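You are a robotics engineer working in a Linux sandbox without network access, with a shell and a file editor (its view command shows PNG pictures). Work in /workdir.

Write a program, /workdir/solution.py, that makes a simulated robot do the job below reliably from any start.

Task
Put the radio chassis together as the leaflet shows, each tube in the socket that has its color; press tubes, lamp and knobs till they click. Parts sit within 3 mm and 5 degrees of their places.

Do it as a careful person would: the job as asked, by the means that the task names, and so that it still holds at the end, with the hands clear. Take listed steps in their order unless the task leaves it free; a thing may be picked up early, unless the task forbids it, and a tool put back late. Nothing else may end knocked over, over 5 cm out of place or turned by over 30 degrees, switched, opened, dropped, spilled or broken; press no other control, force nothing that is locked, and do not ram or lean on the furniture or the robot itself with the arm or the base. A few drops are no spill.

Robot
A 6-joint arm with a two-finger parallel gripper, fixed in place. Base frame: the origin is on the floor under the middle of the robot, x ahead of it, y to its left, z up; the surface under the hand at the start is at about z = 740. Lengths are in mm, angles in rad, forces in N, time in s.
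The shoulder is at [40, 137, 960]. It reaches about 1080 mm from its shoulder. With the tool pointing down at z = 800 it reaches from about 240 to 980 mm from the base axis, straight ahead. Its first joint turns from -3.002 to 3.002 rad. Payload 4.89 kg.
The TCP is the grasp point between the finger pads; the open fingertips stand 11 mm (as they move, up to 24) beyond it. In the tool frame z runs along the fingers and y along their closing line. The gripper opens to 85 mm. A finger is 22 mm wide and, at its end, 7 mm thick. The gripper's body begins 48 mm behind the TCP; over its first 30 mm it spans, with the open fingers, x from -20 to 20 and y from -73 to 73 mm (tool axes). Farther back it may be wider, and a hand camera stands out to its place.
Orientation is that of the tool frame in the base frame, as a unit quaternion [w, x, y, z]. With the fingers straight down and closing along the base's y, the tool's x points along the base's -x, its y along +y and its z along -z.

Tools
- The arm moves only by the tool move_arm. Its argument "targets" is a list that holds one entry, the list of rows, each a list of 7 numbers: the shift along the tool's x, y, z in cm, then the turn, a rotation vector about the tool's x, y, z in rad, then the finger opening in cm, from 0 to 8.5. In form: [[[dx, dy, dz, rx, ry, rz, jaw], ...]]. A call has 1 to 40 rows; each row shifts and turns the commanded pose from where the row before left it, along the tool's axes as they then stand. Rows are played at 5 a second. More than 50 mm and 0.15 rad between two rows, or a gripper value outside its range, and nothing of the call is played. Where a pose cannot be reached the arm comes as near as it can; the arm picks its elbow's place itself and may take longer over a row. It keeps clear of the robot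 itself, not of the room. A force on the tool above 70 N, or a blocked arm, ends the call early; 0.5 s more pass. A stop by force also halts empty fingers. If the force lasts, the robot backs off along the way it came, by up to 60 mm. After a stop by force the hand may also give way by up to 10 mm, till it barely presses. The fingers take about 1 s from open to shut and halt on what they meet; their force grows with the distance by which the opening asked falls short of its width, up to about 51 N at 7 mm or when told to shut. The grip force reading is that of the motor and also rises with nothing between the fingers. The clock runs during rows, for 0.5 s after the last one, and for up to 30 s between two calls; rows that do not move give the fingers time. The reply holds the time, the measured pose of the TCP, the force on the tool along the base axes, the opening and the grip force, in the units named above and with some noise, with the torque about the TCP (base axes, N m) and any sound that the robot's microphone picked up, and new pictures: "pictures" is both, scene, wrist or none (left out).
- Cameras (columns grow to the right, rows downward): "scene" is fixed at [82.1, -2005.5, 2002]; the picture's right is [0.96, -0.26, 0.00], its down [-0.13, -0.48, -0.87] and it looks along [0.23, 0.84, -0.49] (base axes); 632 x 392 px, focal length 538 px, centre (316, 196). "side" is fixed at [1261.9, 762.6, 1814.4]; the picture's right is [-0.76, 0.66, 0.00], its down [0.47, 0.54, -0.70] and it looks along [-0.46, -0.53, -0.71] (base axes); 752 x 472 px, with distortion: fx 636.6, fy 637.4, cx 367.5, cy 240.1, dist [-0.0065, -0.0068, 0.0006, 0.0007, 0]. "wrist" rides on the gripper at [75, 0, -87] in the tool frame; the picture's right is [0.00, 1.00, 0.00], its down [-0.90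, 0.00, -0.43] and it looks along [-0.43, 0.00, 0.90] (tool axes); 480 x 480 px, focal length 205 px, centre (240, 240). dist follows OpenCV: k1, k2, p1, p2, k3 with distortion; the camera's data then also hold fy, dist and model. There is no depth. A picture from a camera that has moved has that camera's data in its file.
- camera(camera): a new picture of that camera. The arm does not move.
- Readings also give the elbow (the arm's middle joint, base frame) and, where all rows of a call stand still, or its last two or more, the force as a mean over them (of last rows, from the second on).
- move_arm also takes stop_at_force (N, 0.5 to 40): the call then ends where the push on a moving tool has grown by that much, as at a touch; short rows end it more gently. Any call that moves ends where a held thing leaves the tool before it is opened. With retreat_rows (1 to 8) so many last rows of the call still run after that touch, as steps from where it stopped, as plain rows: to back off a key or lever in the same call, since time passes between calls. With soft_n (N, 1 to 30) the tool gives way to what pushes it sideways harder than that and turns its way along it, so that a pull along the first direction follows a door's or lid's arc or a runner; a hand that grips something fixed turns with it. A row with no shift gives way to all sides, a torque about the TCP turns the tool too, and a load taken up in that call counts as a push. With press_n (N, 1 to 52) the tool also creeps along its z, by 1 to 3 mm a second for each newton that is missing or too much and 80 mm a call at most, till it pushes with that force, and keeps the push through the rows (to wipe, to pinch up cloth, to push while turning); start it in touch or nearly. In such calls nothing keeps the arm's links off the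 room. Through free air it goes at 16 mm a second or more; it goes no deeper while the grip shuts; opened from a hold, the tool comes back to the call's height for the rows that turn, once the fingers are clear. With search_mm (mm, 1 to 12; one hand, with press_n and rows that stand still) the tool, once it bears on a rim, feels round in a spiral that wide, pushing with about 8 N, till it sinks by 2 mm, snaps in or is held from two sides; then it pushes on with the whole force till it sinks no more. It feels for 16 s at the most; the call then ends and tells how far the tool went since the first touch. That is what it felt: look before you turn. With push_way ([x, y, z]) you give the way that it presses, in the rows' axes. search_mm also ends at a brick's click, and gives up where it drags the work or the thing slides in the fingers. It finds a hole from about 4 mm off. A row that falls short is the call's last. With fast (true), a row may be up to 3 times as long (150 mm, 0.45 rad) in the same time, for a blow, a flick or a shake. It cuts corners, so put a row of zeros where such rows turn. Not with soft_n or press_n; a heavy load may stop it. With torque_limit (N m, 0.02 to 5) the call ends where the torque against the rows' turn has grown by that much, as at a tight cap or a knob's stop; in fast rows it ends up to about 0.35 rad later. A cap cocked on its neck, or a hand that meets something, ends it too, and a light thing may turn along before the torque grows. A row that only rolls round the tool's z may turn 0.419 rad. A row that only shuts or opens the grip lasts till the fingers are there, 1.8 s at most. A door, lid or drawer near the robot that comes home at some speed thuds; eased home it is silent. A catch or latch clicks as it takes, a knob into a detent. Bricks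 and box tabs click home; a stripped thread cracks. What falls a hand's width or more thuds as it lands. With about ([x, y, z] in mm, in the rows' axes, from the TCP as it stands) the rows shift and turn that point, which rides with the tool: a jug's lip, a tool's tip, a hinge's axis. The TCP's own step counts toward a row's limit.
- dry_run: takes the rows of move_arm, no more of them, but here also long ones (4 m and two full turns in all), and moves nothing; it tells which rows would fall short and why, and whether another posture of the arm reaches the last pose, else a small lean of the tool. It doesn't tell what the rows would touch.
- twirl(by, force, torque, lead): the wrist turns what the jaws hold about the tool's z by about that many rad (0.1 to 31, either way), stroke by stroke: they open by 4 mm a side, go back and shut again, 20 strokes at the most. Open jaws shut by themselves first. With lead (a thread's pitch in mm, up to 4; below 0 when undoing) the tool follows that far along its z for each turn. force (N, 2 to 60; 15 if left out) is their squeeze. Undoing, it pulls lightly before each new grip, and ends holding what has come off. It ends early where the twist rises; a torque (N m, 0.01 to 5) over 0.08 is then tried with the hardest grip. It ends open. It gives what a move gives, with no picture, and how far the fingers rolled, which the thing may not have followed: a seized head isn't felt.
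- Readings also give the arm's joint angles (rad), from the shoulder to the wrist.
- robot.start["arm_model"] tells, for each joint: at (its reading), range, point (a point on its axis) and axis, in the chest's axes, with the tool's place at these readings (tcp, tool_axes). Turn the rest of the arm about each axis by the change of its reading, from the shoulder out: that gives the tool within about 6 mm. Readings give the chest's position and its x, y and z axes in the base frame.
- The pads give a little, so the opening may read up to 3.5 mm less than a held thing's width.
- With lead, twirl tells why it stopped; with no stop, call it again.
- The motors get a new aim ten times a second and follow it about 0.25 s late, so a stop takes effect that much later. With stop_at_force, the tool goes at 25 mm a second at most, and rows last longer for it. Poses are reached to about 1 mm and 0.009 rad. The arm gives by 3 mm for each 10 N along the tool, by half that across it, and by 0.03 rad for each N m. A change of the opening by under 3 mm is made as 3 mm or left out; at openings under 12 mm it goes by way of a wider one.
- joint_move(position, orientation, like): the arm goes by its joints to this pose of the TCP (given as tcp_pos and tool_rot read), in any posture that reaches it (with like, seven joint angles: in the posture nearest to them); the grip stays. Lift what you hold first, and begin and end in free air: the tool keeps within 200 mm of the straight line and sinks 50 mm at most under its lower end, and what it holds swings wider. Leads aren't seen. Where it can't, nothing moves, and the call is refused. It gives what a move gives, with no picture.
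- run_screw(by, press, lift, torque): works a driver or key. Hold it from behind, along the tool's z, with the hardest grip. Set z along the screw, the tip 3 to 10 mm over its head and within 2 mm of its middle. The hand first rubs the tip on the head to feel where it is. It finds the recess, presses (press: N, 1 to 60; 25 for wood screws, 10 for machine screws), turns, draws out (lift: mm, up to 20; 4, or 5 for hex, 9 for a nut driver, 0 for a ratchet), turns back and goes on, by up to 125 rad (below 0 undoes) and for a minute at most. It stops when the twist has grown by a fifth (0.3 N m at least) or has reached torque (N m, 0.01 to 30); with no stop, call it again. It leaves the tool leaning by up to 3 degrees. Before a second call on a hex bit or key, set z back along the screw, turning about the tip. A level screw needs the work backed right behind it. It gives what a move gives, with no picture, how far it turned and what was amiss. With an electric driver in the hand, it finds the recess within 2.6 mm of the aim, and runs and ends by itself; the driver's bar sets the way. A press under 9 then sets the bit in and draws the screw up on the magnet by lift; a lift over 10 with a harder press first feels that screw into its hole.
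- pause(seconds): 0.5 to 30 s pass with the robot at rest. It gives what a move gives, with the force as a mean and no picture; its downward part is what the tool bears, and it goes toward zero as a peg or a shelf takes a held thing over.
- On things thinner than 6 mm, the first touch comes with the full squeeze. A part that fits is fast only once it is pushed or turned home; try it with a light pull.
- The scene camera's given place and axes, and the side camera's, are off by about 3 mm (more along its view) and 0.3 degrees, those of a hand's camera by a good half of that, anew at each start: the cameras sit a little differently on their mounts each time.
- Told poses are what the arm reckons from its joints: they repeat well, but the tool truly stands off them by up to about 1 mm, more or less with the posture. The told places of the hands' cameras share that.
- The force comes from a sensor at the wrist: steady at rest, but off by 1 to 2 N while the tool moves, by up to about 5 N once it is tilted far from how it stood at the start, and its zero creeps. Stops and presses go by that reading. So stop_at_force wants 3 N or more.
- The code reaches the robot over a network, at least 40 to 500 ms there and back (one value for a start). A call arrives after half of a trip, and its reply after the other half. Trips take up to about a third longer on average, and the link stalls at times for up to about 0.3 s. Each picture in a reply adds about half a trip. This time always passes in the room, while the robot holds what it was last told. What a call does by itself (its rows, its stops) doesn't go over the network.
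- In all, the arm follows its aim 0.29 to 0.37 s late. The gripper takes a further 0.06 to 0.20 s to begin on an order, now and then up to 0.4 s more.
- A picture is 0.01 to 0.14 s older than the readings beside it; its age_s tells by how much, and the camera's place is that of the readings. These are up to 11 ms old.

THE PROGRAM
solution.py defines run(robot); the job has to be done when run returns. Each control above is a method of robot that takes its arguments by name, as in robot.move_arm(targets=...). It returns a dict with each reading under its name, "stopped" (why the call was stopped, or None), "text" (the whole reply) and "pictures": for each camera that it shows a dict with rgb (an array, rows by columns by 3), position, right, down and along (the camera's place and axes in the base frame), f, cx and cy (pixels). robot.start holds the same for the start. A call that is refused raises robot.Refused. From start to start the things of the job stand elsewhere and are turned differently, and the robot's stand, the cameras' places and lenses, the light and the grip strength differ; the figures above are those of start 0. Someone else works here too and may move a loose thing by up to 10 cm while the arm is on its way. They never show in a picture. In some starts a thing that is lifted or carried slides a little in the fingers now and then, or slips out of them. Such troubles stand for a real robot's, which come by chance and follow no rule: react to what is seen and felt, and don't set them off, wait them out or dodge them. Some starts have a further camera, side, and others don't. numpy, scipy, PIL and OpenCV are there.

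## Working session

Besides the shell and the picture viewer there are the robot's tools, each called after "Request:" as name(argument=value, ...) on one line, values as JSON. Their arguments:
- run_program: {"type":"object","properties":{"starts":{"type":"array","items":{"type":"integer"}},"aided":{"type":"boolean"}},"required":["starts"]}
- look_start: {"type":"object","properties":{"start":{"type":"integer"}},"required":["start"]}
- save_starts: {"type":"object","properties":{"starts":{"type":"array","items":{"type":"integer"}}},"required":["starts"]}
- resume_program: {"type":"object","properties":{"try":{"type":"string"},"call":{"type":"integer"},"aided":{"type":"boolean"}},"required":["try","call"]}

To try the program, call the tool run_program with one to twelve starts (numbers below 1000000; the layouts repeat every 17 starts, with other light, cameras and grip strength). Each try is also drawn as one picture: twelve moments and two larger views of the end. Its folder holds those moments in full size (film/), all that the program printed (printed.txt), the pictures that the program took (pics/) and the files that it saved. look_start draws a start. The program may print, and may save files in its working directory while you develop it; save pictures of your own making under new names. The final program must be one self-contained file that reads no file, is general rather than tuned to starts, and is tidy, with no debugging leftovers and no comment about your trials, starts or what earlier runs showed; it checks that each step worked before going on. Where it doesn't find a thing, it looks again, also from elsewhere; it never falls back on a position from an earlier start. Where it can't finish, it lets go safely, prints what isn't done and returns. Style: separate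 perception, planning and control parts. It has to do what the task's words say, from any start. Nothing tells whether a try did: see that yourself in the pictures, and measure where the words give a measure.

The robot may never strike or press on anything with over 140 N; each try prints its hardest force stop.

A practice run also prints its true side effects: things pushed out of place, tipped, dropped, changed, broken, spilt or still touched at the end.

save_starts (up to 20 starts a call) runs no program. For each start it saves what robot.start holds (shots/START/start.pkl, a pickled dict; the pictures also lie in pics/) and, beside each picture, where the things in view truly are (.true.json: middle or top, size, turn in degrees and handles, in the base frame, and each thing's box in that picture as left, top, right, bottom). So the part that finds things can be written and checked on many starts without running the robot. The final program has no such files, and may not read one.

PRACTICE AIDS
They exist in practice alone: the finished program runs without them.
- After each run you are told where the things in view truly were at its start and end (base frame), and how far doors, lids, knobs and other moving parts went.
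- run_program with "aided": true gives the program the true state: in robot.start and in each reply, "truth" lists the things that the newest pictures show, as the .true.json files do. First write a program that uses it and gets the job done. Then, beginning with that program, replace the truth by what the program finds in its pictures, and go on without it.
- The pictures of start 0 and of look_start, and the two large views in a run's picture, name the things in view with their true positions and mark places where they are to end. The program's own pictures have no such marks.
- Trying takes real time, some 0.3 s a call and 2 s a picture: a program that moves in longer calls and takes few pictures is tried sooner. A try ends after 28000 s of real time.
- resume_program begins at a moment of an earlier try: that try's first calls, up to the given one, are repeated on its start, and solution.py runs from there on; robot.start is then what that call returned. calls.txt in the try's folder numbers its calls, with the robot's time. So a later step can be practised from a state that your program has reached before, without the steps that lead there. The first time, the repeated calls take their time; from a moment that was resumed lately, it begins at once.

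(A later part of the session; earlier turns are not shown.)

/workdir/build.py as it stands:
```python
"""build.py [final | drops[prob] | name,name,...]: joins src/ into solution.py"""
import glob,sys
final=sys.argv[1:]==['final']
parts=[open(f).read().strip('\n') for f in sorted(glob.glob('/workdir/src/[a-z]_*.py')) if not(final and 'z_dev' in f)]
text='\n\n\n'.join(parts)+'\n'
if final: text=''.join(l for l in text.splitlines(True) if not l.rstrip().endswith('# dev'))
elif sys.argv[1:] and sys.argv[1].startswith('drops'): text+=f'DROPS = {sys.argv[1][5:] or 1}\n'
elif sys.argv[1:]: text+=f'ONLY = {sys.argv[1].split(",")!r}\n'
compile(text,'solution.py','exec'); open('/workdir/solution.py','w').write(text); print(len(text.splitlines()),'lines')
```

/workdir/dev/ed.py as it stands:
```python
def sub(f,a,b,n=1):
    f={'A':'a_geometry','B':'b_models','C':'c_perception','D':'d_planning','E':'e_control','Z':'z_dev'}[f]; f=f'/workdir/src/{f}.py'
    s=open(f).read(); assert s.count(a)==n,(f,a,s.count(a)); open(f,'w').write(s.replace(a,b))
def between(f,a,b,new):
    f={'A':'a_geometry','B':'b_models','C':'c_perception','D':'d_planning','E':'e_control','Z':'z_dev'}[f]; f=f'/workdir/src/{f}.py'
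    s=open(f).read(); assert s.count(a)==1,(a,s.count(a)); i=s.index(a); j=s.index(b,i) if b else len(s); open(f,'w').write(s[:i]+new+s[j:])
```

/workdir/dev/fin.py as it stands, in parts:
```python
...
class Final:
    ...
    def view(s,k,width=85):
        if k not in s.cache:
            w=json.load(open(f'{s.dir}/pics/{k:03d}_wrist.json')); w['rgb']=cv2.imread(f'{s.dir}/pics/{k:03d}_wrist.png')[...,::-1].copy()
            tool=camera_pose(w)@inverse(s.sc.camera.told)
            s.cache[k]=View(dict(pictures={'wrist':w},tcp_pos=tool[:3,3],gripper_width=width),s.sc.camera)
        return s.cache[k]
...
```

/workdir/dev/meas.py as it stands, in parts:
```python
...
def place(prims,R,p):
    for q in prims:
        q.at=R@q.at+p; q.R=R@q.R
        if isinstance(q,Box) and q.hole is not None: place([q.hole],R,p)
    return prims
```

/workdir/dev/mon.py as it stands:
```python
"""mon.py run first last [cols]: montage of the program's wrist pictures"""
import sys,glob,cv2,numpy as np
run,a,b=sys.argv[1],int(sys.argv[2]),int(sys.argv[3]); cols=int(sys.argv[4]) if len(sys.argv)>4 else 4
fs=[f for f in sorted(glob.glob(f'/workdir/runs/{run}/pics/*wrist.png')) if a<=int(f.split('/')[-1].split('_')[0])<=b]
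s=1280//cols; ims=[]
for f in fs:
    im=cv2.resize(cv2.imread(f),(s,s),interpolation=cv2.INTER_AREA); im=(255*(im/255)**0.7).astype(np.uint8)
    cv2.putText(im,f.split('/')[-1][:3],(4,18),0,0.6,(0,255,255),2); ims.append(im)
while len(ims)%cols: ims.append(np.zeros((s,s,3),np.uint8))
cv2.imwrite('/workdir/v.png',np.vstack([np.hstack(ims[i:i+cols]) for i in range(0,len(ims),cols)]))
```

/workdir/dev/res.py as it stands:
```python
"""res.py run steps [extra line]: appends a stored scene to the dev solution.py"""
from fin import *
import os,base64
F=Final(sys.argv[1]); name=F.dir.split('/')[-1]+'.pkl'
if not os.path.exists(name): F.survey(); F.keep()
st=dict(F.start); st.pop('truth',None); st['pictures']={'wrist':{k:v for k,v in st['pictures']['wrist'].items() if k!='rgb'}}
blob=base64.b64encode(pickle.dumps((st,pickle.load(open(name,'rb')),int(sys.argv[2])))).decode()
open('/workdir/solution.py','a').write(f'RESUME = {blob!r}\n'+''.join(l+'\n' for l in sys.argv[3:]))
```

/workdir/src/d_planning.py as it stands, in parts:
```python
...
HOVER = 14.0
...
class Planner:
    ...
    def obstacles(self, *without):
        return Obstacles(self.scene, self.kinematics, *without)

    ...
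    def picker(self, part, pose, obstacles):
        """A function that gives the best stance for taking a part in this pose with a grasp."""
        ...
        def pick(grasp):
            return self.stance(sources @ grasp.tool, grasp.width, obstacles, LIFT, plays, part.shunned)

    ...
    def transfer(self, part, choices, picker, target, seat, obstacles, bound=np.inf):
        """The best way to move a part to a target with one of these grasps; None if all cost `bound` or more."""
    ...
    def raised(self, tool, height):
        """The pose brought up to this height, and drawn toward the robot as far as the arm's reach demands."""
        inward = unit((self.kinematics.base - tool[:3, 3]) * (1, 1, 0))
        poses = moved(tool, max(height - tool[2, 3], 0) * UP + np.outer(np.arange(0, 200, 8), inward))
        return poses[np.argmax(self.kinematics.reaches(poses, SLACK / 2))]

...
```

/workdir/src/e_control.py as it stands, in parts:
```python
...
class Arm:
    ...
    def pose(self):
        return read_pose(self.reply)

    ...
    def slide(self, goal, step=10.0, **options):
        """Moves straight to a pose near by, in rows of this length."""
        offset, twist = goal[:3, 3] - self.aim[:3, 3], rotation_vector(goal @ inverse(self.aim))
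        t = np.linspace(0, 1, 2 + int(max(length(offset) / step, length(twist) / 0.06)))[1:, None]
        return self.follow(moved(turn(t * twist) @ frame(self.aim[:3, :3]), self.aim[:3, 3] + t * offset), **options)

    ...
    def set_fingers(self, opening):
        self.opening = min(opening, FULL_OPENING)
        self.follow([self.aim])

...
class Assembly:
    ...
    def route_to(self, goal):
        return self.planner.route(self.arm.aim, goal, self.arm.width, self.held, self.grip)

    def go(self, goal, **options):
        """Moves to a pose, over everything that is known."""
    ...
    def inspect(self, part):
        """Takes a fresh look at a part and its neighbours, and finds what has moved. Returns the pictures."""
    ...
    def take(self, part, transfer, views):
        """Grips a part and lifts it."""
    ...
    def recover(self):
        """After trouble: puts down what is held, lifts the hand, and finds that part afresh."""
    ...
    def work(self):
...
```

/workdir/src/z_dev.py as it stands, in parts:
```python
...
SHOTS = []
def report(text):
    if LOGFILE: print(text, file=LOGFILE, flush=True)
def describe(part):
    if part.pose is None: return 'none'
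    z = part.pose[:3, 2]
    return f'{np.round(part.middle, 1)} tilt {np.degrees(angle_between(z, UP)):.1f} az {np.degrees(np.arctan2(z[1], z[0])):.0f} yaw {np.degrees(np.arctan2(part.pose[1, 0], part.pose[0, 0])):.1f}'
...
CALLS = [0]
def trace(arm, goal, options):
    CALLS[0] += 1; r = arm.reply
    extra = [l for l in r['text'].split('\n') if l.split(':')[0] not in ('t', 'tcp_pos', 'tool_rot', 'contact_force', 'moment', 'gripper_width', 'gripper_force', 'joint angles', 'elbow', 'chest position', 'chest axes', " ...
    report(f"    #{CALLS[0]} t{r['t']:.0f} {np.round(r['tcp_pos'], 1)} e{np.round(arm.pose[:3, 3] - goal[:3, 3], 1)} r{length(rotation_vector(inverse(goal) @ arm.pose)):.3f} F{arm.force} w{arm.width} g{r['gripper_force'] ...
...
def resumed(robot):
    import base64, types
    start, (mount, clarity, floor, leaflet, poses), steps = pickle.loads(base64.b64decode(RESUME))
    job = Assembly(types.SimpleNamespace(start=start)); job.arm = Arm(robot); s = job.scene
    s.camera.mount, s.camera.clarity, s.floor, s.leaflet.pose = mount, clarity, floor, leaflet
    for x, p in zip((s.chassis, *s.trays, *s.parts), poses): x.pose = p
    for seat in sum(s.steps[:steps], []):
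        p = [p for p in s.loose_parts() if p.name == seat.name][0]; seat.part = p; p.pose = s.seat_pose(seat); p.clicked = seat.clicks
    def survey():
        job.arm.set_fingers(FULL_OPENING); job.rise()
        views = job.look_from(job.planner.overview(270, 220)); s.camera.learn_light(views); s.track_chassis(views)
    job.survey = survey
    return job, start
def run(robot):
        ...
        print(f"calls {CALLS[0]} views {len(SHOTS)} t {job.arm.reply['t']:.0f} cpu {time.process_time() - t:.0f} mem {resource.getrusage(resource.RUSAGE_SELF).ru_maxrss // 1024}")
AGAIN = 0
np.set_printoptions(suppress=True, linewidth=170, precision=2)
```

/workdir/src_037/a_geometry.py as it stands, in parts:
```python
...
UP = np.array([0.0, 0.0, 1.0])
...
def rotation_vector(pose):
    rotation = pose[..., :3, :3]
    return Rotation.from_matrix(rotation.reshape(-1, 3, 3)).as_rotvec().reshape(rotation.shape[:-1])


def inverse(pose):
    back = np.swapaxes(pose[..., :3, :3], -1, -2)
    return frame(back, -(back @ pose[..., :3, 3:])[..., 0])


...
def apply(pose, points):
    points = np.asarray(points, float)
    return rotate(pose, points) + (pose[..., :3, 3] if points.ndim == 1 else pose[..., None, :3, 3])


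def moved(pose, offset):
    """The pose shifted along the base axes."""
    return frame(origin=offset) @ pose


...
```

Request:
resume_program(try="039_start5108", call=323, aided=false)

```text
start 5108: the program ran to its end; ended at 1539 s after 62 calls; force stops 0; side effects: none; picture: runs/041_start5108/film.png
truly, at the start (base frame, mm): radio chassis middle [847.0, -2.0, 785.0], turned -92.0 degrees; tube shield middle [590.0, 378.0, 775.0], turned -44.0 degrees; coil can middle [743.0, -344.0, 776.0], turned -72.0 degrees; tube shield middle [558.0, 169.0, 772.0], turned -109.0 degrees; coil can middle [534.0, -462.0, 754.0], turned -179.0 degrees; filter capacitor middle [665.0, 207.0, 779.0], turned -90.0 degrees; radio speaker middle [736.0, -247.0, 788.0], turned -90.0 degrees; dial plate middle [660.0, -305.0, 760.0], turned -90.0 degrees; gold radio tube middle [665.0, 285.0, 785.0], turned -90.0 degrees; red radio tube middle [797.0, 240.0, 755.0], turned 7.0 degrees; green radio tube middle [602.0, 235.0, 759.0], turned -92.0 degrees; white radio tube middle [863.0, 323.0, 758.0], turned 179.0 degrees; black radio tube middle [869.0, 434.0, 759.0], turned -148.0 degrees; dial lamp middle [549.0, 277.0, 749.0], turned -120.0 degrees; small radio knob middle [575.0, -362.0, 755.0], turned -107.0 degrees; large tuning knob middle [668.0, -178.0, 752.0], turned 18.0 degrees
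truly, at the end (base frame, mm): radio chassis middle [847.0, -2.0, 785.0], turned -92.0 degrees; tube shield middle [855.0, 116.0, 809.0], turned -78.0 degrees; coil can middle [849.0, -64.0, 810.0], turned -2.0 degrees; tube shield middle [852.0, -4.0, 809.0], turned -123.0 degrees; coil can middle [853.0, 55.0, 810.0], turned -2.0 degrees; filter capacitor middle [911.0, 46.0, 813.0], turned -93.0 degrees; radio speaker middle [793.0, 98.0, 822.0], turned -92.0 degrees; dial plate middle [788.0, -47.0, 816.0], turned -91.0 degrees; gold radio tube middle [855.0, 115.0, 821.0], turned -106.0 degrees; red radio tube middle [851.0, -5.0, 821.0], turned -107.0 degrees; green radio tube middle [848.0, -124.0, 815.0], turned 116.0 degrees; white radio tube middle [913.0, 114.0, 825.0], turned -136.0 degrees; black radio tube middle [909.0, -22.0, 827.0], turned 31.0 degrees; dial lamp middle [791.0, -13.0, 795.0], turned 113.0 degrees; small radio knob middle [575.0, -362.0, 755.0], turned -107.0 degrees; large tuning knob middle [667.0, -178.0, 752.0], turned 19.0 degrees
not done: ['small knob', 'large knob', 'small knob']
calls 62 views 39 t 1539 cpu 28 mem 244
```

```bash
cd /workdir && cut -c1-190 runs/041_start5108/log.txt | grep -v "    view" | tail -100; ls runs/041_start5108/pics | grep wrist.png | tr '\n' ' ' | sed 's/_wrist.png//g'
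```

```text
    #1 t1250 [707.4 -82.8 868. ] e[0. 0. 0.] r0.000 F[0.57 0.29 0.17] w85.1 g0.0  
    #2 t1254 [707.3 -83.  911. ] e[-0.1 -0.2  0.1] r0.000 F[ 0.47  0.66 -0.02] w85.1 g0.2 stop_at_force 
    #3 t1258 [ 505.   323.1 1011.1] e[-0.5 -0.   0.2] r0.004 F[ 1.41  0.26 -0.13] w85.1 g0.1 pictures 
    #4 t1262 [ 597.9   63.7 1011.2] e[1.3 0.1 0.3] r0.006 F[0.45 0.46 0.08] w85.1 g0.1 pictures 
    #5 t1266 [ 562.7 -209.2 1011.1] e[0.4 0.1 0.2] r0.005 F[1.02 0.69 0.15] w85.1 g0.1 pictures 
    #6 t1270 [ 409.4 -437.8 1011.5] e[-0.5  0.4  0.6] r0.004 F[ 1.21  0.43 -0.16] w85.1 g0.1 pictures 
    #7 t1273 [ 531.9 -624.1 1011.2] e[ 0.  -0.   0.3] r0.008 F[ 0.69  0.66 -0.17] w85.1 g0.1 pictures 
    #8 t1277 [ 721.4 -389.9 1011. ] e[-0.2 -0.4  0.1] r0.007 F[1.01 0.14 0.38] w85.1 g0.1 pictures 
    #9 t1281 [ 813.4 -101.9 1010.9] e[-0.2  0.3 -0. ] r0.002 F[ 0.61 -0.18 -0.52] w85.1 g0.0 pictures 
    #10 t1285 [ 794.6  199.1 1011.5] e[-0.9  0.2  0.6] r0.003 F[ 1.08 -0.03 -0.34] w85.1 g0.1 pictures 
    #11 t1289 [ 669.3  473.2 1011.5] e[-0.5  0.1  0.6] r0.003 F[ 0.69  0.24 -0.21] w85.1 g0.1 pictures 
  chassis 0.54 0.54 n3776 foot [ 0.1 -0.2  0.2] deg [-0.  0. -0.]
SURVEYED 9 views, mount [-2.68 -0.55 -3.4 ] floor 740.9 clarity 0.96
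    #12 t1297 [ 662.5 -301.3  863.7] e[ 0.2 -0.5  0.1] r0.005 F[0.97 0.07 0.23] w85.1 g0.0 pictures 
    #13 t1303 [ 662.6 -305.2  864.4] e[-0.3 -0.1  0.8] r0.001 F[-0.08  0.03 -0.1 ] w85.1 g0.0 pictures 
  track dial plate False 0.06 n568 foot [-0.3 -0.1 -0.1] deg [-0.  -0.  -0.3]
    #14 t1308 [ 672.3 -298.9  938.6] e[-0.1  0.2 -0.1] r0.003 F[ 1.25 -0.51  0.  ] w85.1 g0.0 pictures 
    #15 t1314 [ 661.8 -256.8  933.2] e[ 0.  -0.5  0.6] r0.003 F[-0.29 -0.04  0.14] w85.1 g0.0 pictures 
    #16 t1319 [ 649.2 -295.6  938.3] e[-0.1  0.1 -0.4] r0.003 F[ 0.64  0.23 -0.2 ] w85.1 g0.0 pictures 
    #17 t1324 [ 620.7 -329.2  932.6] e[-0.3  0.3 -0. ] r0.005 F[ 1.85  0.75 -0.28] w85.1 g0.1 pictures 
    #18 t1329 [ 660.1 -316.6  938.2] e[-0.1 -0.3 -0.5] r0.002 F[ 0.79  0.32 -0.13] w85.1 g0.1 pictures 
  found dial plate 0.89 [711.4 -90.  742.2] tilt 178.7 az 19 yaw -178.1
  track dial plate True 0.70 n570 foot [ 0.   0.1 -0. ] deg [ 0. -0.  0.]
    #19 t1340 [719.8 -82.8 866.6] e[ 0.4 -0.2 -0.3] r0.002 F[0.99 0.09 0.24] w85.1 g0.1 pictures 
    #20 t1345 [720.2 -96.2 866.9] e[0.2 0.4 0. ] r0.001 F[0.72 0.43 0.39] w85.1 g0.0 pictures 
  track dial plate True 0.67 n896 foot [-0.1 -0.2  0.1] deg [-0.2 -0.2 -0.1]
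DRAG [711.3 -90.2 742.3] tilt 178.6 az 11 yaw -178.2 [-39.47  57.81   0.  ]
    #21 t1354 [720.2 -96.2 866.9] e[0.1 0.2 0. ] r0.001 F[0.7  0.44 0.34] w0.0 g30.2  
    #22 t1358 [711.9 -90.7 794.3] e[ 0.6 -0.5  0. ] r0.002 F[1.22 0.29 0.19] w0.0 g30.8  
    #23 t1363 [711.9 -90.4 768.7] e[ 0.6 -0.2  4.4] r0.002 F[ 1.2 -0.2  0.2] w0.0 g28.8 stop_at_force stopped in row 22: the force on the tool changed by as much as was asked; the commanded 
    #24 t1368 [673.9 -34.8 768.5] e[ 1.5 -2.2 -0.2] r0.004 F[ 2.25 -1.53  5.76] w0.0 g28.6 press_n push_way 
    #25 t1370 [672.7 -33.3 801.1] e[-1.2  1.5 -2.4] r0.004 F[ 1.11  0.06 -0.25] w0.0 g30.7  
    #26 t1376 [663.8 -34.4 864.9] e[-0.5  1.3 -2.3] r0.003 F[ 1.69 -0.12  0.62] w0.0 g30.5 pictures 
    #27 t1382 [666.5 -25.2 865.7] e[-0.8  0.3 -1.5] r0.005 F[ 0.64  0.11 -0.25] w0.0 g30.6 pictures 
  track dial plate True 0.73 n324 foot [ 1.1 -2.3  0.8] deg [-0.3  0.3  0.1]
PLAN dial plate [673.  -34.7 743.1] tilt 178.9 az -0 yaw -178.1 lean 50>76 stage cost 2.6 open 66 w 50
    #28 t1385 [666.5 -25.2 865.7] e[-0.4  0.1 -0.7] r0.002 F[ 0.67  0.14 -0.24] w66.7 g0.0  
    #29 t1392 [ 676.1 -153.2  793.4] e[ 0.2  0.6 -0.5] r0.002 F[ 5.15 -0.23  1.03] w66.7 g0.1 pictures 
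  track dial plate True 0.71 n456 foot [ 0.5 -0.1 -0.6] deg [ 0.1 -0.5  0.3]
    #30 t1397 [ 675.1 -116.4  762.6] e[-0.9  1.   0.1] r0.005 F[ 4.79 -0.7   1.04] w66.7 g0.1 stop_at_force 
    #31 t1399 [ 675.2 -116.5  762.7] e[-0.8  0.9  0.2] r0.005 F[ 4.8  -0.76  1.12] w50.2 g37.9  
    #32 t1402 [ 675.5 -115.7  797.8] e[-0.5  1.7  0.3] r0.005 F[4.9 0.  0.5] w50.2 g38.1  
    #33 t1408 [660.2 -76.8 974. ] e[ 15.6 -39.6  89.7] r1.459 F[5.5 0.1 0.7] w50.2 g38.1 pictures 
    #34 t1414 [645.1 -35.9 884.6] e[0.5 1.3 0.3] r0.003 F[ 5.67 -0.36  0.42] w50.2 g37.7 pictures 
  held dial plate 0.70 n46 foot [-0.6  0.1 -0.1] deg [-0.  -0.7  0.1]
    #35 t1418 [646.3 -33.2 882.9] e[-0.1  0.8  0.1] r0.004 F[ 5.35 -0.18  0.87] w50.2 g38.1 pictures 
  held dial plate 0.73 n46 foot [-0.1  0.1  0. ] deg [-0.   0.1  0.1]
    #36 t1426 [646.2 -33.7 858.7] e[-0.2  0.4  1. ] r0.004 F[5.21 0.19 2.58] w50.2 g37.7 stop_at_force 
  DOWN [-0.19  0.37 -9.98]
    #37 t1427 [646.2 -33.7 858.7] e[-0.2  0.4  1. ] r0.004 F[5.45 0.45 1.75] w57.1 g0.1  
    #38 t1430 [624.1 -71.4 869.9] e[-0.5  0.3  0.5] r0.005 F[5.64 0.26 1.43] w57.1 g0.0 pictures 
    #39 t1436 [653.4 -20.4 931.1] e[-25.3 -45.   24.5] r0.637 F[ 4.4 -0.1  0.4] w57.1 g0.0 pictures 
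    #40 t1442 [678.1  24.5 906.6] e[-0.6 -0.1  0. ] r0.006 F[ 1.83  0.4  -0.29] w57.1 g0.1 pictures 
    #41 t1448 [681.   21.1 906.6] e[-0.3  0.1  0. ] r0.004 F[ 0.52  0.   -0.52] w57.1 g0.1 pictures 
  track dial plate False 0.13 n447 foot [-0.7 -0.2 -0.1] deg [-1.  -0.1 -0.8]
    #42 t1453 [687.2  31.1 938.5] e[ 0.5  0.2 -0.2] r0.002 F[0.38 0.11 0.05] w57.1 g0.1 pictures 
    #43 t1458 [656.8  63.2 932.5] e[-0.  -0.1 -0.1] r0.005 F[ 0.58 -0.04 -0.55] w57.1 g0.1 pictures 
    #44 t1464 [664.9  22.8 938.2] e[-0.   0.1 -0.5] r0.003 F[ 1.69 -0.09 -0.22] w57.1 g0.1 pictures 
    #45 t1469 [656.4 -20.4 932.8] e[0.1 0.1 0.2] r0.007 F[1.85 0.65 0.32] w57.1 g0.0 pictures 
    #46 t1474 [684.3   9.5 938.3] e[-0.1 -0.4 -0.4] r0.005 F[ 1.2  -0.17  0.16] w57.1 g0.0 pictures 
  found dial plate 0.92 [673.2  12.6 743.1] tilt 0.2 az -129 yaw -30.1
  track dial plate True 0.76 n1367 foot [ 0.  -0.  -0.1] deg [-0.1  0.1 -0. ]
    #47 t1486 [679.7  20.8 867.4] e[-0.3 -0.3 -0.3] r0.002 F[ 1.9  -0.26  0.12] w57.1 g0.1 pictures 
    #48 t1490 [683.1   7.5 867.6] e[ 0.4  0.2 -0.1] r0.004 F[ 0.74 -0.15  0.14] w57.1 g0.0 pictures 
  track dial plate True 0.71 n1933 foot [-0.   0.1  0.3] deg [ 0.  -0.  -0.1]
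PLAN dial plate [673.2  12.7 743.3] tilt 0.0 az -129 yaw -30.2 lean 0>0 seat cost 1.1 open 66 w 50
    #49 t1493 [683.1   7.5 867.6] e[ 0.2  0.1 -0. ] r0.002 F[ 0.74 -0.15  0.14] w66.3 g0.0  
    #50 t1498 [673.2  12.7 809.8] e[0. 0. 0.] r0.002 F[ 1.   -0.01  0.72] w66.0 g0.1 pictures 
  track dial plate True 0.71 n802 foot [-0.8  0.1  0.7] deg [-0.   0.   0.1]
    #51 t1503 [673.4  12.5 762.3] e[ 1.1 -0.3 -0.5] r0.003 F[ 1.29 -0.07  0.44] w66.0 g0.1 stop_at_force 
    #52 t1505 [673.4  12.4 762.5] e[ 1.1 -0.4 -0.3] r0.003 F[ 1.3  -0.08  0.64] w50.2 g38.3  
    #53 t1508 [672.9  12.6 796.8] e[ 0.6 -0.2 -1. ] r0.003 F[ 1.   0.  -0.6] w50.2 g38.2  
    #54 t1512 [788.7 -45.  870.5] e[0.8 0.5 0.3] r0.004 F[ 1.26  0.39 -0.12] w50.2 g37.9 pictures 
  held dial plate 0.56 n47 foot [0.  0.5 0.5] deg [-0.  -0.8  0.2]
  chassis 0.48 0.51 n390 foot [-0.6 -0.7 -0.1] deg [-0.   0.  -0.1]
    #55 t1515 [788.1 -45.7 867.2] e[ 0.4 -0.3 -0.3] r0.004 F[ 1.29 -0.03 -0.19] w50.2 g38.2 pictures 
  held dial plate 0.70 n47 foot [0.1 0.3 0.2] deg [-0.  -0.4 -0. ]
  chassis 0.53 0.53 n373 foot [-0.2 -0.3 -0. ] deg [-0.   0.   0.1]
    #56 t1517 [788.1 -45.5 867. ] e[ 0.2  0.1 -0.6] r0.004 F[ 1.04 -0.27 -0.42] w50.2 g38.3  
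    #57 t1522 [788.2 -46.2 837.5] e[ 0.3 -0.6 11.9] r0.005 F[1.1 0.6 0. ] w50.2 g38.1 stop_at_force stopped in row 25: the force on the tool changed by as much as was asked; the commanded po
  TOUCH dial plate [ 0.34 -0.64  1.87]
  PRESSED dial plate [ 0.34 -0.64  1.87] clicks 0 F [0.06 0.87 0.42]
    #58 t1524 [788.2 -46.  837.5] e[0.  0.2 0. ] r0.011 F[0.66 0.27 0.32] w57.1 g0.1  
    #59 t1526 [787.6 -45.2 882.6] e[-0.6  0.2  0.1] r0.011 F[ 0.14  0.03 -0.31] w57.1 g0.0 pictures 
  track dial plate True 0.89 n226 foot [ 0.1 -0.6  0.4] deg [ 0.  -0.   0.4]
  SEATED dial plate foot [ 0.2 -0.6  0.4] deg [ 0.  -0.   0.4]
    #60 t1529 [841.7 -20.4 973.1] e[ 0.1 -0.7  0.4] r0.006 F[ 0.77 -0.05  0.47] w57.1 g0.1 pictures 
    #61 t1534 [828.6  -0.7 973.1] e[-0.1 -0.2  0.4] r0.005 F[1.2  0.11 0.31] w57.1 g0.1 pictures 
    #62 t1539 [845.5  15.1 973.1] e[ 0.1 -0.4  0.4] r0.002 F[ 0.58 -0.14 -0.4 ] w57.1 g0.2 pictures 
  chassis 0.49 0.50 n1941 foot [0.5 0.2 0. ] deg [ 0. -0. -0.]
376 379 380 381 382 383 384 385 386 387 389 390 391 392 393 394 395 396 397 404 405 407 411 412 413 416 418 419 420 421 422 423 424 425 426 427 429 434 435 439 440 441 442 
```

```bash
cd /workdir && python dev/mon.py 041_start5108 397 442 6
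```

```text
(no output)
```

View /workdir/v.png

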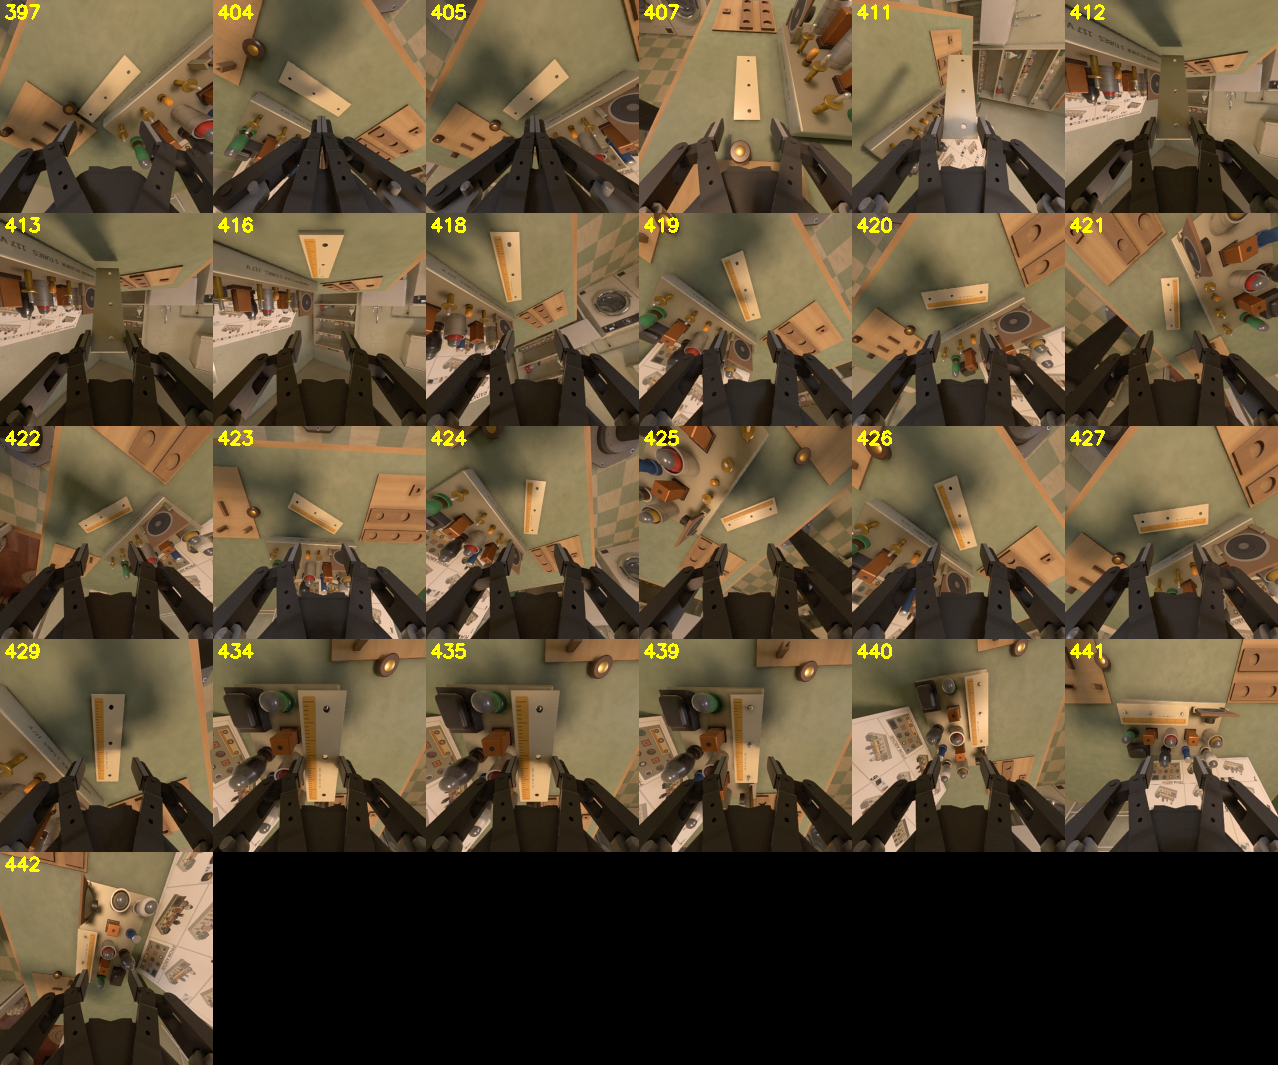

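```bash
cd /workdir/dev && cat > p3.py <<'EOF'
from ed import *
sub('Z','AGAIN = 0\n','''AGAIN, SEED, PRACTISED = 0, 0, 'dial plate'
def practise(job):
    s, arm, pl = job.scene, job.arm, job.planner; rng = np.random.default_rng(SEED); job.survey = lambda: None
    seat = next(x for x in s.seats if x.name == PRACTISED)
    for n in range(AGAIN):
        part = seat.part
        if part is None: return
        views = job.inspect(part); ob = pl.obstacles(part)
        t = pl.transfer(part, part.grasps, pl.picker(part, part.pose, ob), moved(HOME[0], 25 * UP), None, ob)
        seat.part, seat.failures, part.shunned = None, 0, []
        job.take(part, t, views); job.go(t.place.tool)
        route = job.route_to(moved(t.pick.tool, (seat.depth + HOVER) * UP))
        k = min(max(2, int(len(route) * rng.uniform(0.2, 0.95))), 30)
        poses = np.array([arm.aim, *route[:k + 2]]); steps = inverse(poses[:-1]) @ poses[1:]
        rows = np.c_[steps[:, :3, 3] / 10, rotation_vector(steps), np.where(np.arange(len(steps)) >= k - 2, min(8.5, arm.width / 10 + 0.8), 0)]
        arm.reply = arm.robot.move_arm(targets=[rows.tolist()]); trace(arm, poses[-1], {}); arm.aim = arm.pose
        report(f'DROP {n} {part.name} at {k}/{len(route)} chassis frame {apply(inverse(s.chassis.pose), arm.pose[:3, 3]).round()}')
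        arm.slide(pl.raised(arm.aim, s.floor + 170), 5); arm.set_fingers(0)
        with suppress(Trouble): job.recover()
        where = None if part.pose is None else apply(inverse(s.chassis.pose), part.middle).round()
        print(f'drop {n} view {len(SHOTS)}: {describe(part)} chassis frame {where}'); c = CALLS[0]
        job.work(); print('   ', 'seated' if seat.part else 'STUCK', CALLS[0] - c, 'calls')
HOME = []
''')
sub('Z',"    job.survey = survey\n","    job.survey = survey; HOME.append(next(p for p in s.parts if p.name == PRACTISED).pose)\n")
EOF
python p3.py && cd .. && python build.py 'dial plate' && cd dev && python res.py 039_start5108 4 'AGAIN, SEED = 10, 1'
```

```text
2376 lines
```

Request:
save_starts(starts=[5103,5107,5114,5111,5109,5113,5101])

```text
shots/5103: start.pkl, pics/000_scene.true.json, pics/000_wrist.true.json, pics/000_side.true.json
shots/5107: start.pkl, pics/000_scene.true.json, pics/000_wrist.true.json, pics/000_side.true.json
shots/5114: start.pkl, pics/000_scene.true.json, pics/000_wrist.true.json, pics/000_side.true.json
shots/5111: start.pkl, pics/000_scene.true.json, pics/000_wrist.true.json, pics/000_side.true.json
shots/5109: start.pkl, pics/000_scene.true.json, pics/000_wrist.true.json, pics/000_side.true.json
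shots/5113: start.pkl, pics/000_scene.true.json, pics/000_wrist.true.json, pics/000_side.true.json
shots/5101: start.pkl, pics/000_scene.true.json, pics/000_wrist.true.json, pics/000_side.true.json
```

Request:
resume_program(try="039_start5108", call=323, aided=false)

```text
start 5108: the program ran to its end; ended at 4704 s after 764 calls; force stops 0; side effects: none; picture: runs/043_start5108/film.png
truly, at the start (base frame, mm): radio chassis middle [847.0, -2.0, 785.0], turned -92.0 degrees; tube shield middle [590.0, 378.0, 775.0], turned -44.0 degrees; coil can middle [743.0, -344.0, 776.0], turned -72.0 degrees; tube shield middle [558.0, 169.0, 772.0], turned -109.0 degrees; coil can middle [534.0, -462.0, 754.0], turned -179.0 degrees; filter capacitor middle [665.0, 207.0, 779.0], turned -90.0 degrees; radio speaker middle [736.0, -247.0, 788.0], turned -90.0 degrees; dial plate middle [660.0, -305.0, 760.0], turned -90.0 degrees; gold radio tube middle [665.0, 285.0, 785.0], turned -90.0 degrees; red radio tube middle [797.0, 240.0, 755.0], turned 7.0 degrees; green radio tube middle [602.0, 235.0, 759.0], turned -92.0 degrees; white radio tube middle [863.0, 323.0, 758.0], turned 179.0 degrees; black radio tube middle [869.0, 434.0, 759.0], turned -148.0 degrees; dial lamp middle [549.0, 277.0, 749.0], turned -120.0 degrees; small radio knob middle [575.0, -362.0, 755.0], turned -107.0 degrees; large tuning knob middle [668.0, -178.0, 752.0], turned 18.0 degrees
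truly, at the end (base frame, mm): radio chassis middle [847.0, -2.0, 785.0], turned -92.0 degrees; tube shield middle [855.0, 116.0, 809.0], turned -78.0 degrees; coil can middle [849.0, -64.0, 810.0], turned -2.0 degrees; tube shield middle [852.0, -4.0, 809.0], turned -123.0 degrees; coil can middle [853.0, 55.0, 810.0], turned -2.0 degrees; filter capacitor middle [911.0, 46.0, 813.0], turned -93.0 degrees; radio speaker middle [793.0, 98.0, 822.0], turned -92.0 degrees; dial plate middle [788.0, -47.0, 816.0], turned -92.0 degrees; gold radio tube middle [855.0, 115.0, 821.0], turned -106.0 degrees; red radio tube middle [851.0, -5.0, 821.0], turned -107.0 degrees; green radio tube middle [848.0, -124.0, 815.0], turned 116.0 degrees; white radio tube middle [913.0, 114.0, 825.0], turned -136.0 degrees; black radio tube middle [909.0, -22.0, 827.0], turned 31.0 degrees; dial lamp middle [791.0, -13.0, 795.0], turned 113.0 degrees; small radio knob middle [586.0, -361.0, 755.0], turned -108.0 degrees; large tuning knob middle [660.0, -162.0, 749.0], turned -2.0 degrees
dial plate: the arm stopped on its way
drop 0 view 81: [ 693.2 -238.   772.2] tilt 15.0 az -126 yaw -6.6 chassis frame [-146. -239.   31.]
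    seated 16 calls
drop 1 view 98: [ 660.1 -304.3  760.2] tilt 0.0 az -78 yaw -0.3 chassis frame [-177. -306.   19.]
dial plate: the arm stopped on its way
dial plate: the fingers did not meet it rightly
dial plate: the fingers did not meet it rightly
    seated 102 calls
drop 2 view 174: [ 659.7 -302.3  760.4] tilt 0.0 az -95 yaw -0.0 chassis frame [-178. -304.   19.]
    seated 16 calls
drop 3 view 217: [780.9 -60.8 834.6] tilt 0.0 az -118 yaw -1.8 chassis frame [-64. -59.  93.]
    seated 16 calls
drop 4 view 234: [ 665.  -293.5  759.9] tilt 0.0 az 108 yaw 0.2 chassis frame [-172. -295.   19.]
    seated 16 calls
drop 5 view 251: [ 670.9 -279.2  760.5] tilt 0.0 az 80 yaw -0.1 chassis frame [-167. -281.   19.]
dial plate: the lift was stopped
    seated 36 calls
drop 6 view 307: [730.9 -97.4 764. ] tilt 113.8 az 14 yaw 18.8 chassis frame [-113.  -97.   23.]
dial plate: the dial plate is not to be seen
dial plate: the dial plate is not to be seen
dial plate: the dial plate is not to be seen
dial plate: the fingers did not meet it
    seated 176 calls
drop 7 view 467: [ 679.2 -262.6  760.7] tilt 0.0 az 90 yaw 0.8 chassis frame [-160. -264.   20.]
    seated 15 calls
drop 8 view 483: [ 688.7 -200.3  753.5] tilt 7.0 az 96 yaw -27.0 chassis frame [-152. -201.   12.]
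    seated 16 calls
drop 9 view 500: [ 660.3 -304.4  760.6] tilt 0.0 az -86 yaw -0.4 chassis frame [-177. -306.   20.]
    seated 15 calls
not done: ['small knob', 'large knob', 'small knob']
calls 764 views 508 t 4704 cpu 611 mem 543
```

```bash
cd /workdir && grep -n -E "DROP|TROUBLE|PLAN|DRAG|found|SEATED|stopped in|thud|DISPLACED" runs/043_start5108/log.txt | cut -c1-260 | sed -n 1,140p
```

```text
38:  found dial plate 0.89 [711.3 -90.  742.2] tilt 178.8 az 20 yaw 1.9
45:DRAG [711.3 -90.3 742.5] tilt 178.6 az 4 yaw 1.8 [-39.44  57.83   0.  ]
48:    #23 t1363 [711.7 -90.6 768.7] e[ 0.4 -0.3  4.2] r0.003 F[ 1.6 -0.2  0. ] w0.0 g30.4 stop_at_force stopped in row 22: the force on the tool changed by as much as was asked; the commanded pose now lies on the row's line, as far along as the tool got
56:PLAN dial plate [671.6 -33.5 743. ] tilt 178.9 az 5 yaw 1.6 lean 50>76 stage cost 2.6 open 66 w 50
65:    #34 t1408 [666.9  48.8 971.3] e[22.3 86.  87. ] r2.226 F[-2.2 -0.8 -0.6] w20.5 g1.8 pictures stopped in row 7: the held thing left the tool; the commanded pose is now the measured one
66:TROUBLE dial plate: the arm stopped on its way
79:  found dial plate 0.93 [670.4  20.4 743.2] tilt 179.2 az -160 yaw -157.1
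86:PLAN dial plate [670.3  20.5 743.1] tilt 179.4 az -164 yaw -157.3 lean 50>76 stage cost 2.4 open 66 w 50
121:  found dial plate 0.92 [673.1  11.7 743.4] tilt 0.2 az 172 yaw 148.8
128:PLAN dial plate [673.2  11.7 743.6] tilt 0.0 az -108 yaw 148.8 lean 0>0 seat cost 1.1 open 66 w 50
146:    #74 t1606 [788.2 -46.8 836.5] e[ 0.2 -0.6 11. ] r0.012 F[1.5 0.4 1.2] w50.2 g37.9 stop_at_force stopped in row 26: the force on the tool changed by as much as was asked; the commanded pose now lies on the row's line, as far along as the tool got
153:  SEATED dial plate foot [-0.1 -0.2  0.5] deg [ 0.  -0.   0.3]
175:DROP 0 dial plate at 9/17 chassis frame [ -93. -106.  130.]
190:  found dial plate 0.70 none
244:  found dial plate 0.89 [ 693.  -238.   772.4] tilt 14.9 az -124 yaw -6.5
252:PLAN dial plate [ 693.7 -237.7  771.3] tilt 14.6 az -125 yaw -6.7 lean 15>0 seat cost 0.1 open 66 w 50
269:    #135 t1875 [787.8 -47.1 830.6] e[ 0.2 -0.3  9.9] r0.006 F[ 1.   0.4 -0.4] w50.2 g38.3 stop_at_force stopped in row 26: the force on the tool changed by as much as was asked; the commanded pose now lies on the row's line, as far along as the tool got
276:  SEATED dial plate foot [-0.3 -0.4  0.3] deg [ 0.  -0.   0.7]
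297:    #149 t1928 [ 666.9 -273.4  871.3] e[-121.3 -242.4    5.2] r0.024 F[ 1.1 -0.1 -0.5] w38.9 g0.9  stopped in row 6: the held thing left the tool; the commanded pose is now the measured one
298:DROP 1 dial plate at 15/17 chassis frame [-171. -275.  130.]
313:  found dial plate 0.87 [ 660.1 -304.4  760.2] tilt 0.4 az -27 yaw -0.3
321:PLAN dial plate [ 660.5 -303.8  759.5] tilt 0.0 az 91 yaw -0.3 lean 0>0 seat cost 0.2 open 66 w 50
329:    #166 t2001 [766.1 -90.5 871.6] e[-21.6 -44.3   6.4] r0.004 F[ 0.8  0.  -0.6] w9.2 g1.1 pictures stopped in row 13: the held thing left the tool; the commanded pose is now the measured one
330:TROUBLE dial plate: the arm stopped on its way
343:  found dial plate 0.70 none
396:  found dial plate 0.76 [ 703.4 -135.2  763.7] tilt 43.7 az 174 yaw -1.7
403:PLAN dial plate [ 703.2 -135.   763.3] tilt 42.5 az 174 yaw -1.9 lean 69>69 stage cost 5.5 open 21 w 5
438:DISPLACED large knob
439:  found dial plate 0.93 [649.8 -24.6 743.1] tilt 0.3 az 166 yaw -41.5
441:  found large knob 0.87 [ 664.7 -177.4  752. ] tilt 17.1 az 100 yaw -113.5
448:PLAN dial plate [649.8 -24.6 743.4] tilt 0.0 az -152 yaw -41.6 lean 0>0 seat cost 1.1 open 66 w 50
457:TROUBLE dial plate: the fingers did not meet it rightly
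464:PLAN dial plate [657.2 -30.5 744.9] tilt 0.0 az -80 yaw -41.8 lean 0>0 seat cost 0.8 open 66 w 50
470:    #234 t2329 [657.8 -30.6 768.7] e[ 0.6 -0.   5.4] r0.002 F[1.43 0.28 5.32] w0.0 g31.3  stopped in row 1: the held thing left the tool; the commanded pose is now the measured one
473:TROUBLE dial plate: the fingers did not meet it rightly
490:  found dial plate 0.94 [677.2 -47.8 743.1] tilt 0.3 az 180 yaw -42.1
497:PLAN dial plate [677.2 -47.6 743.3] tilt 0.0 az -145 yaw -42.1 lean 0>0 seat cost 1.1 open 66 w 50
514:    #255 t2422 [788.4 -45.4 837.2] e[ 0.5 -0.5 11.7] r0.008 F[ 1.3 -0.1 -0.5] w50.2 g37.4 stop_at_force stopped in row 25: the force on the tool changed by as much as was asked; the commanded pose now lies on the row's line, as far along as the tool got
521:  SEATED dial plate foot [ 0.4 -0.4  0.6] deg [ 0. -0.  0.]
543:DROP 2 dial plate at 5/17 chassis frame [-158. -245.  130.]
558:  found dial plate 0.83 [ 659.7 -302.4  760.5] tilt 0.5 az -142 yaw -0.0
566:PLAN dial plate [ 660.5 -301.9  760. ] tilt 0.0 az 90 yaw -0.0 lean 0>0 seat cost 0.2 open 66 w 50
583:    #289 t2559 [788.5 -45.9 830.5] e[ 0.8 -0.4 10.4] r0.002 F[ 1.4 -0.2  0.4] w50.2 g37.9 stop_at_force stopped in row 26: the force on the tool changed by as much as was asked; the commanded pose now lies on the row's line, as far along as the tool got
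590:  SEATED dial plate foot [ 0.6 -0.5  0.4] deg [ 0.  -0.   0.3]
612:DROP 3 dial plate at 15/17 chassis frame [-57. -29. 126.]
627:  found dial plate 0.70 none
681:  found dial plate 0.85 [780.8 -60.7 834.5] tilt 0.7 az -168 yaw -1.8
689:PLAN dial plate [781.6 -60.  834.2] tilt 0.0 az -98 yaw -2.0 lean 0>0 seat cost 0.1 open 66 w 50
706:    #350 t2824 [787.7 -46.2 831.4] e[-0.2 -1.  11.1] r0.007 F[ 0.5 -0.2 -0.5] w50.2 g38.6 stop_at_force stopped in row 25: the force on the tool changed by as much as was asked; the commanded pose now lies on the row's line, as far along as the tool got
713:  SEATED dial plate foot [-0.2 -0.8  0.6] deg [ 0.  -0.   0.4]
734:    #364 t2878 [ 714.7 -177.3  871.3] e[-0.3  0.6  0.4] r0.003 F[ 1.2 -1.3  0. ] w58.7 g0.2  heard: thud
735:DROP 4 dial plate at 7/17 chassis frame [-127. -178.  130.]
750:  found dial plate 0.80 [ 665.  -293.4  760. ] tilt 0.4 az 157 yaw 0.2
758:PLAN dial plate [ 665.8 -293.   760.3] tilt 0.0 az 88 yaw 0.1 lean 0>0 seat cost 0.4 open 60 w 50
775:    #384 t2962 [787.7 -44.8 830.1] e[-0.2  0.4 10.2] r0.007 F[ 1.2 -1.1  0.8] w50.2 g37.8 stop_at_force stopped in row 27: the force on the tool changed by as much as was asked; the commanded pose now lies on the row's line, as far along as the tool got
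782:  SEATED dial plate foot [-0.2  0.4  0.4] deg [ 0.  -0.   0.3]
803:    #398 t3015 [ 732.3 -155.5  870.6] e[-0.4  0.  -0.3] r0.007 F[ 1.1 -0.8  0. ] w58.7 g0.0  heard: thud
804:DROP 5 dial plate at 8/17 chassis frame [-110. -155.  130.]
820:DISPLACED large knob
821:  found dial plate 0.84 [ 670.8 -279.2  760.6] tilt 0.9 az 11 yaw -0.1
823:  found large knob 0.80 [ 659.6 -161.1  749.9] tilt 3.4 az 54 yaw -0.1
831:PLAN dial plate [ 671.7 -278.6  760.5] tilt 0.0 az 89 yaw -0.2 lean 0>0 seat cost 0.4 open 66 w 50
838:    #414 t3086 [ 671.2 -263.6  808.9] e[-0.5  0.  -0.6] r0.006 F[ 1.1 -0.9 -0.7] w26.7 g1.5  stopped in row 6: the held thing left the tool; the commanded pose is now the measured one
839:TROUBLE dial plate: the lift was stopped
852:  found dial plate 0.90 [ 671.2 -278.2  760.7] tilt 1.6 az -6 yaw -0.1
870:  found small knob 0.84 [ 579.1 -361.4  754.8] tilt 2.5 az -38 yaw -14.5
872:PLAN dial plate [ 671.3 -277.9  760.2] tilt 0.0 az 91 yaw -0.1 lean 0>0 seat cost 0.4 open 66 w 50
890:    #438 t3200 [788.1 -30.2 830.9] e[ 0.3 -0.1 10.9] r0.003 F[ 1.3 -0.7 -0.1] w50.2 g37.7 stop_at_force stopped in row 26: the force on the tool changed by as much as was asked; the commanded pose now lies on the row's line, as far along as the tool got
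897:  SEATED dial plate foot [-0.4  0.1  0.6] deg [ 0.  -0.   0.5]
919:DROP 6 dial plate at 13/17 chassis frame [-59. -42. 129.]
934:  found dial plate 0.70 none
988:  found dial plate 0.58 [730.8 -97.3 763.7] tilt 113.6 az 14 yaw 19.2
1006:  found dial plate 0.70 none
1060:  found dial plate 0.55 none
1061:TROUBLE dial plate: the dial plate is not to be seen
1073:  found dial plate 0.70 none
1126:  found dial plate 0.55 none
1127:TROUBLE dial plate: the dial plate is not to be seen
1139:  found dial plate 0.70 none
1192:  found dial plate 0.71 [ 729.1 -108.9  766. ] tilt 124.6 az 14 yaw 17.4
1194:TROUBLE dial plate: the dial plate is not to be seen
1211:  found dial plate 0.70 none
1265:  found dial plate 0.71 [ 730.  -109.   764.6] tilt 54.8 az -166 yaw 17.3
1272:DRAG [ 729.8 -108.9  764.4] tilt 54.7 az -166 yaw 17.5 [-16.54  68.02   0.  ]
1276:TROUBLE dial plate: the fingers did not meet it
1293:  found dial plate 0.93 [ 723.5 -111.3  745.7] tilt 1.9 az 96 yaw 5.5
1301:PLAN dial plate [ 723.5 -111.   745.6] tilt 1.9 az 91 yaw 5.5 lean 2>0 stage cost 2.8 open 66 w 50
1318:    #645 t4220 [718.6 -13.9 761.4] e[-0.4  0.2 11. ] r0.002 F[ 1.6 -1.4  0.8] w50.2 g37.9 stop_at_force stopped in row 14: the force on the tool changed by as much as was asked; the commanded pose now lies on the row's line, as far along as the tool got
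1328:PLAN dial plate [658.1 -13.1 743.1] tilt 0.0 az 176 yaw 89.9 lean 0>0 seat cost 1.2 open 66 w 50
1346:    #659 t4278 [788.  -45.4 835.9] e[-0.1  0.3 10.7] r0.008 F[ 0.5 -1.   0.3] w50.2 g37.6 stop_at_force stopped in row 26: the force on the tool changed by as much as was asked; the commanded pose now lies on the row's line, as far along as the tool got
1353:  SEATED dial plate foot [-0.3  0.5  0.7] deg [ 0. -0.  0.]
1374:    #673 t4332 [ 732.6 -155.3  871. ] e[-0.3  0.5  0.1] r0.005 F[ 0.3 -0.6 -0.4] w58.7 g0.1  heard: thud
1375:DROP 7 dial plate at 8/17 chassis frame [-110. -155.  130.]
1390:  found dial plate 0.89 [ 679.2 -262.5  760.7] tilt 0.3 az 65 yaw 0.8
1398:PLAN dial plate [ 679.8 -262.   760.5] tilt 0.0 az 93 yaw 0.7 lean 0>0 seat cost 0.2 open 66 w 50
1411:    #692 t4413 [787.9 -46.7 835. ] e[ 0.4 -0.6 10.9] r0.009 F[ 0.6 -1.2  1.6] w50.2 g38.2 stop_at_force stopped in row 26: the force on the tool changed by as much as was asked; the commanded pose now lies on the row's line, as far along as the tool got
1418:  SEATED dial plate foot [-0.4 -0.3  0.6] deg [ 0.  -0.   0.1]
1440:DROP 8 dial plate at 10/17 chassis frame [-80. -73. 129.]
1455:  found dial plate 0.90 [ 688.7 -200.3  753.5] tilt 7.0 az 96 yaw -27.0
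1464:PLAN dial plate [ 688.9 -199.5  754.1] tilt 7.1 az 98 yaw -27.1 lean 7>0 seat cost 1.0 open 66 w 50
1481:    #726 t4550 [787.5 -60.5 834.8] e[ 0.5  0.  11.9] r0.006 F[ 0.7 -0.4  1.3] w50.2 g38.5 stop_at_force stopped in row 25: the force on the tool changed by as much as was asked; the commanded pose now lies on the row's line, as far along as the tool got
1488:  SEATED dial plate foot [-0.1  0.5  0.5] deg [ 0.  -0.   0.3]
1510:DROP 9 dial plate at 3/17 chassis frame [-176. -300.  130.]
1526:DISPLACED small knob
1527:  found dial plate 0.88 [ 660.3 -304.5  760.7] tilt 0.3 az -42 yaw -0.3
1529:  found small knob 0.91 [ 586.2 -360.9  754.7] tilt 0.9 az -76 yaw 109.1
1538:PLAN dial plate [ 661.  -303.9  759.4] tilt 0.0 az 86 yaw -0.4 lean 0>0 seat cost 0.2 open 66 w 50
1551:    #759 t4686 [788.1 -45.6 831.6] e[ 0.3 -0.3 10.6] r0.010 F[ 1.3 -1.1  1.3] w50.2 g37.7 stop_at_force stopped in row 26: the force on the tool changed by as much as was asked; the commanded pose now lies on the row's line, as far along as the tool got
1558:  SEATED dial plate foot [-0.2  0.1  0.4] deg [ 0.  -0.   0.4]
```

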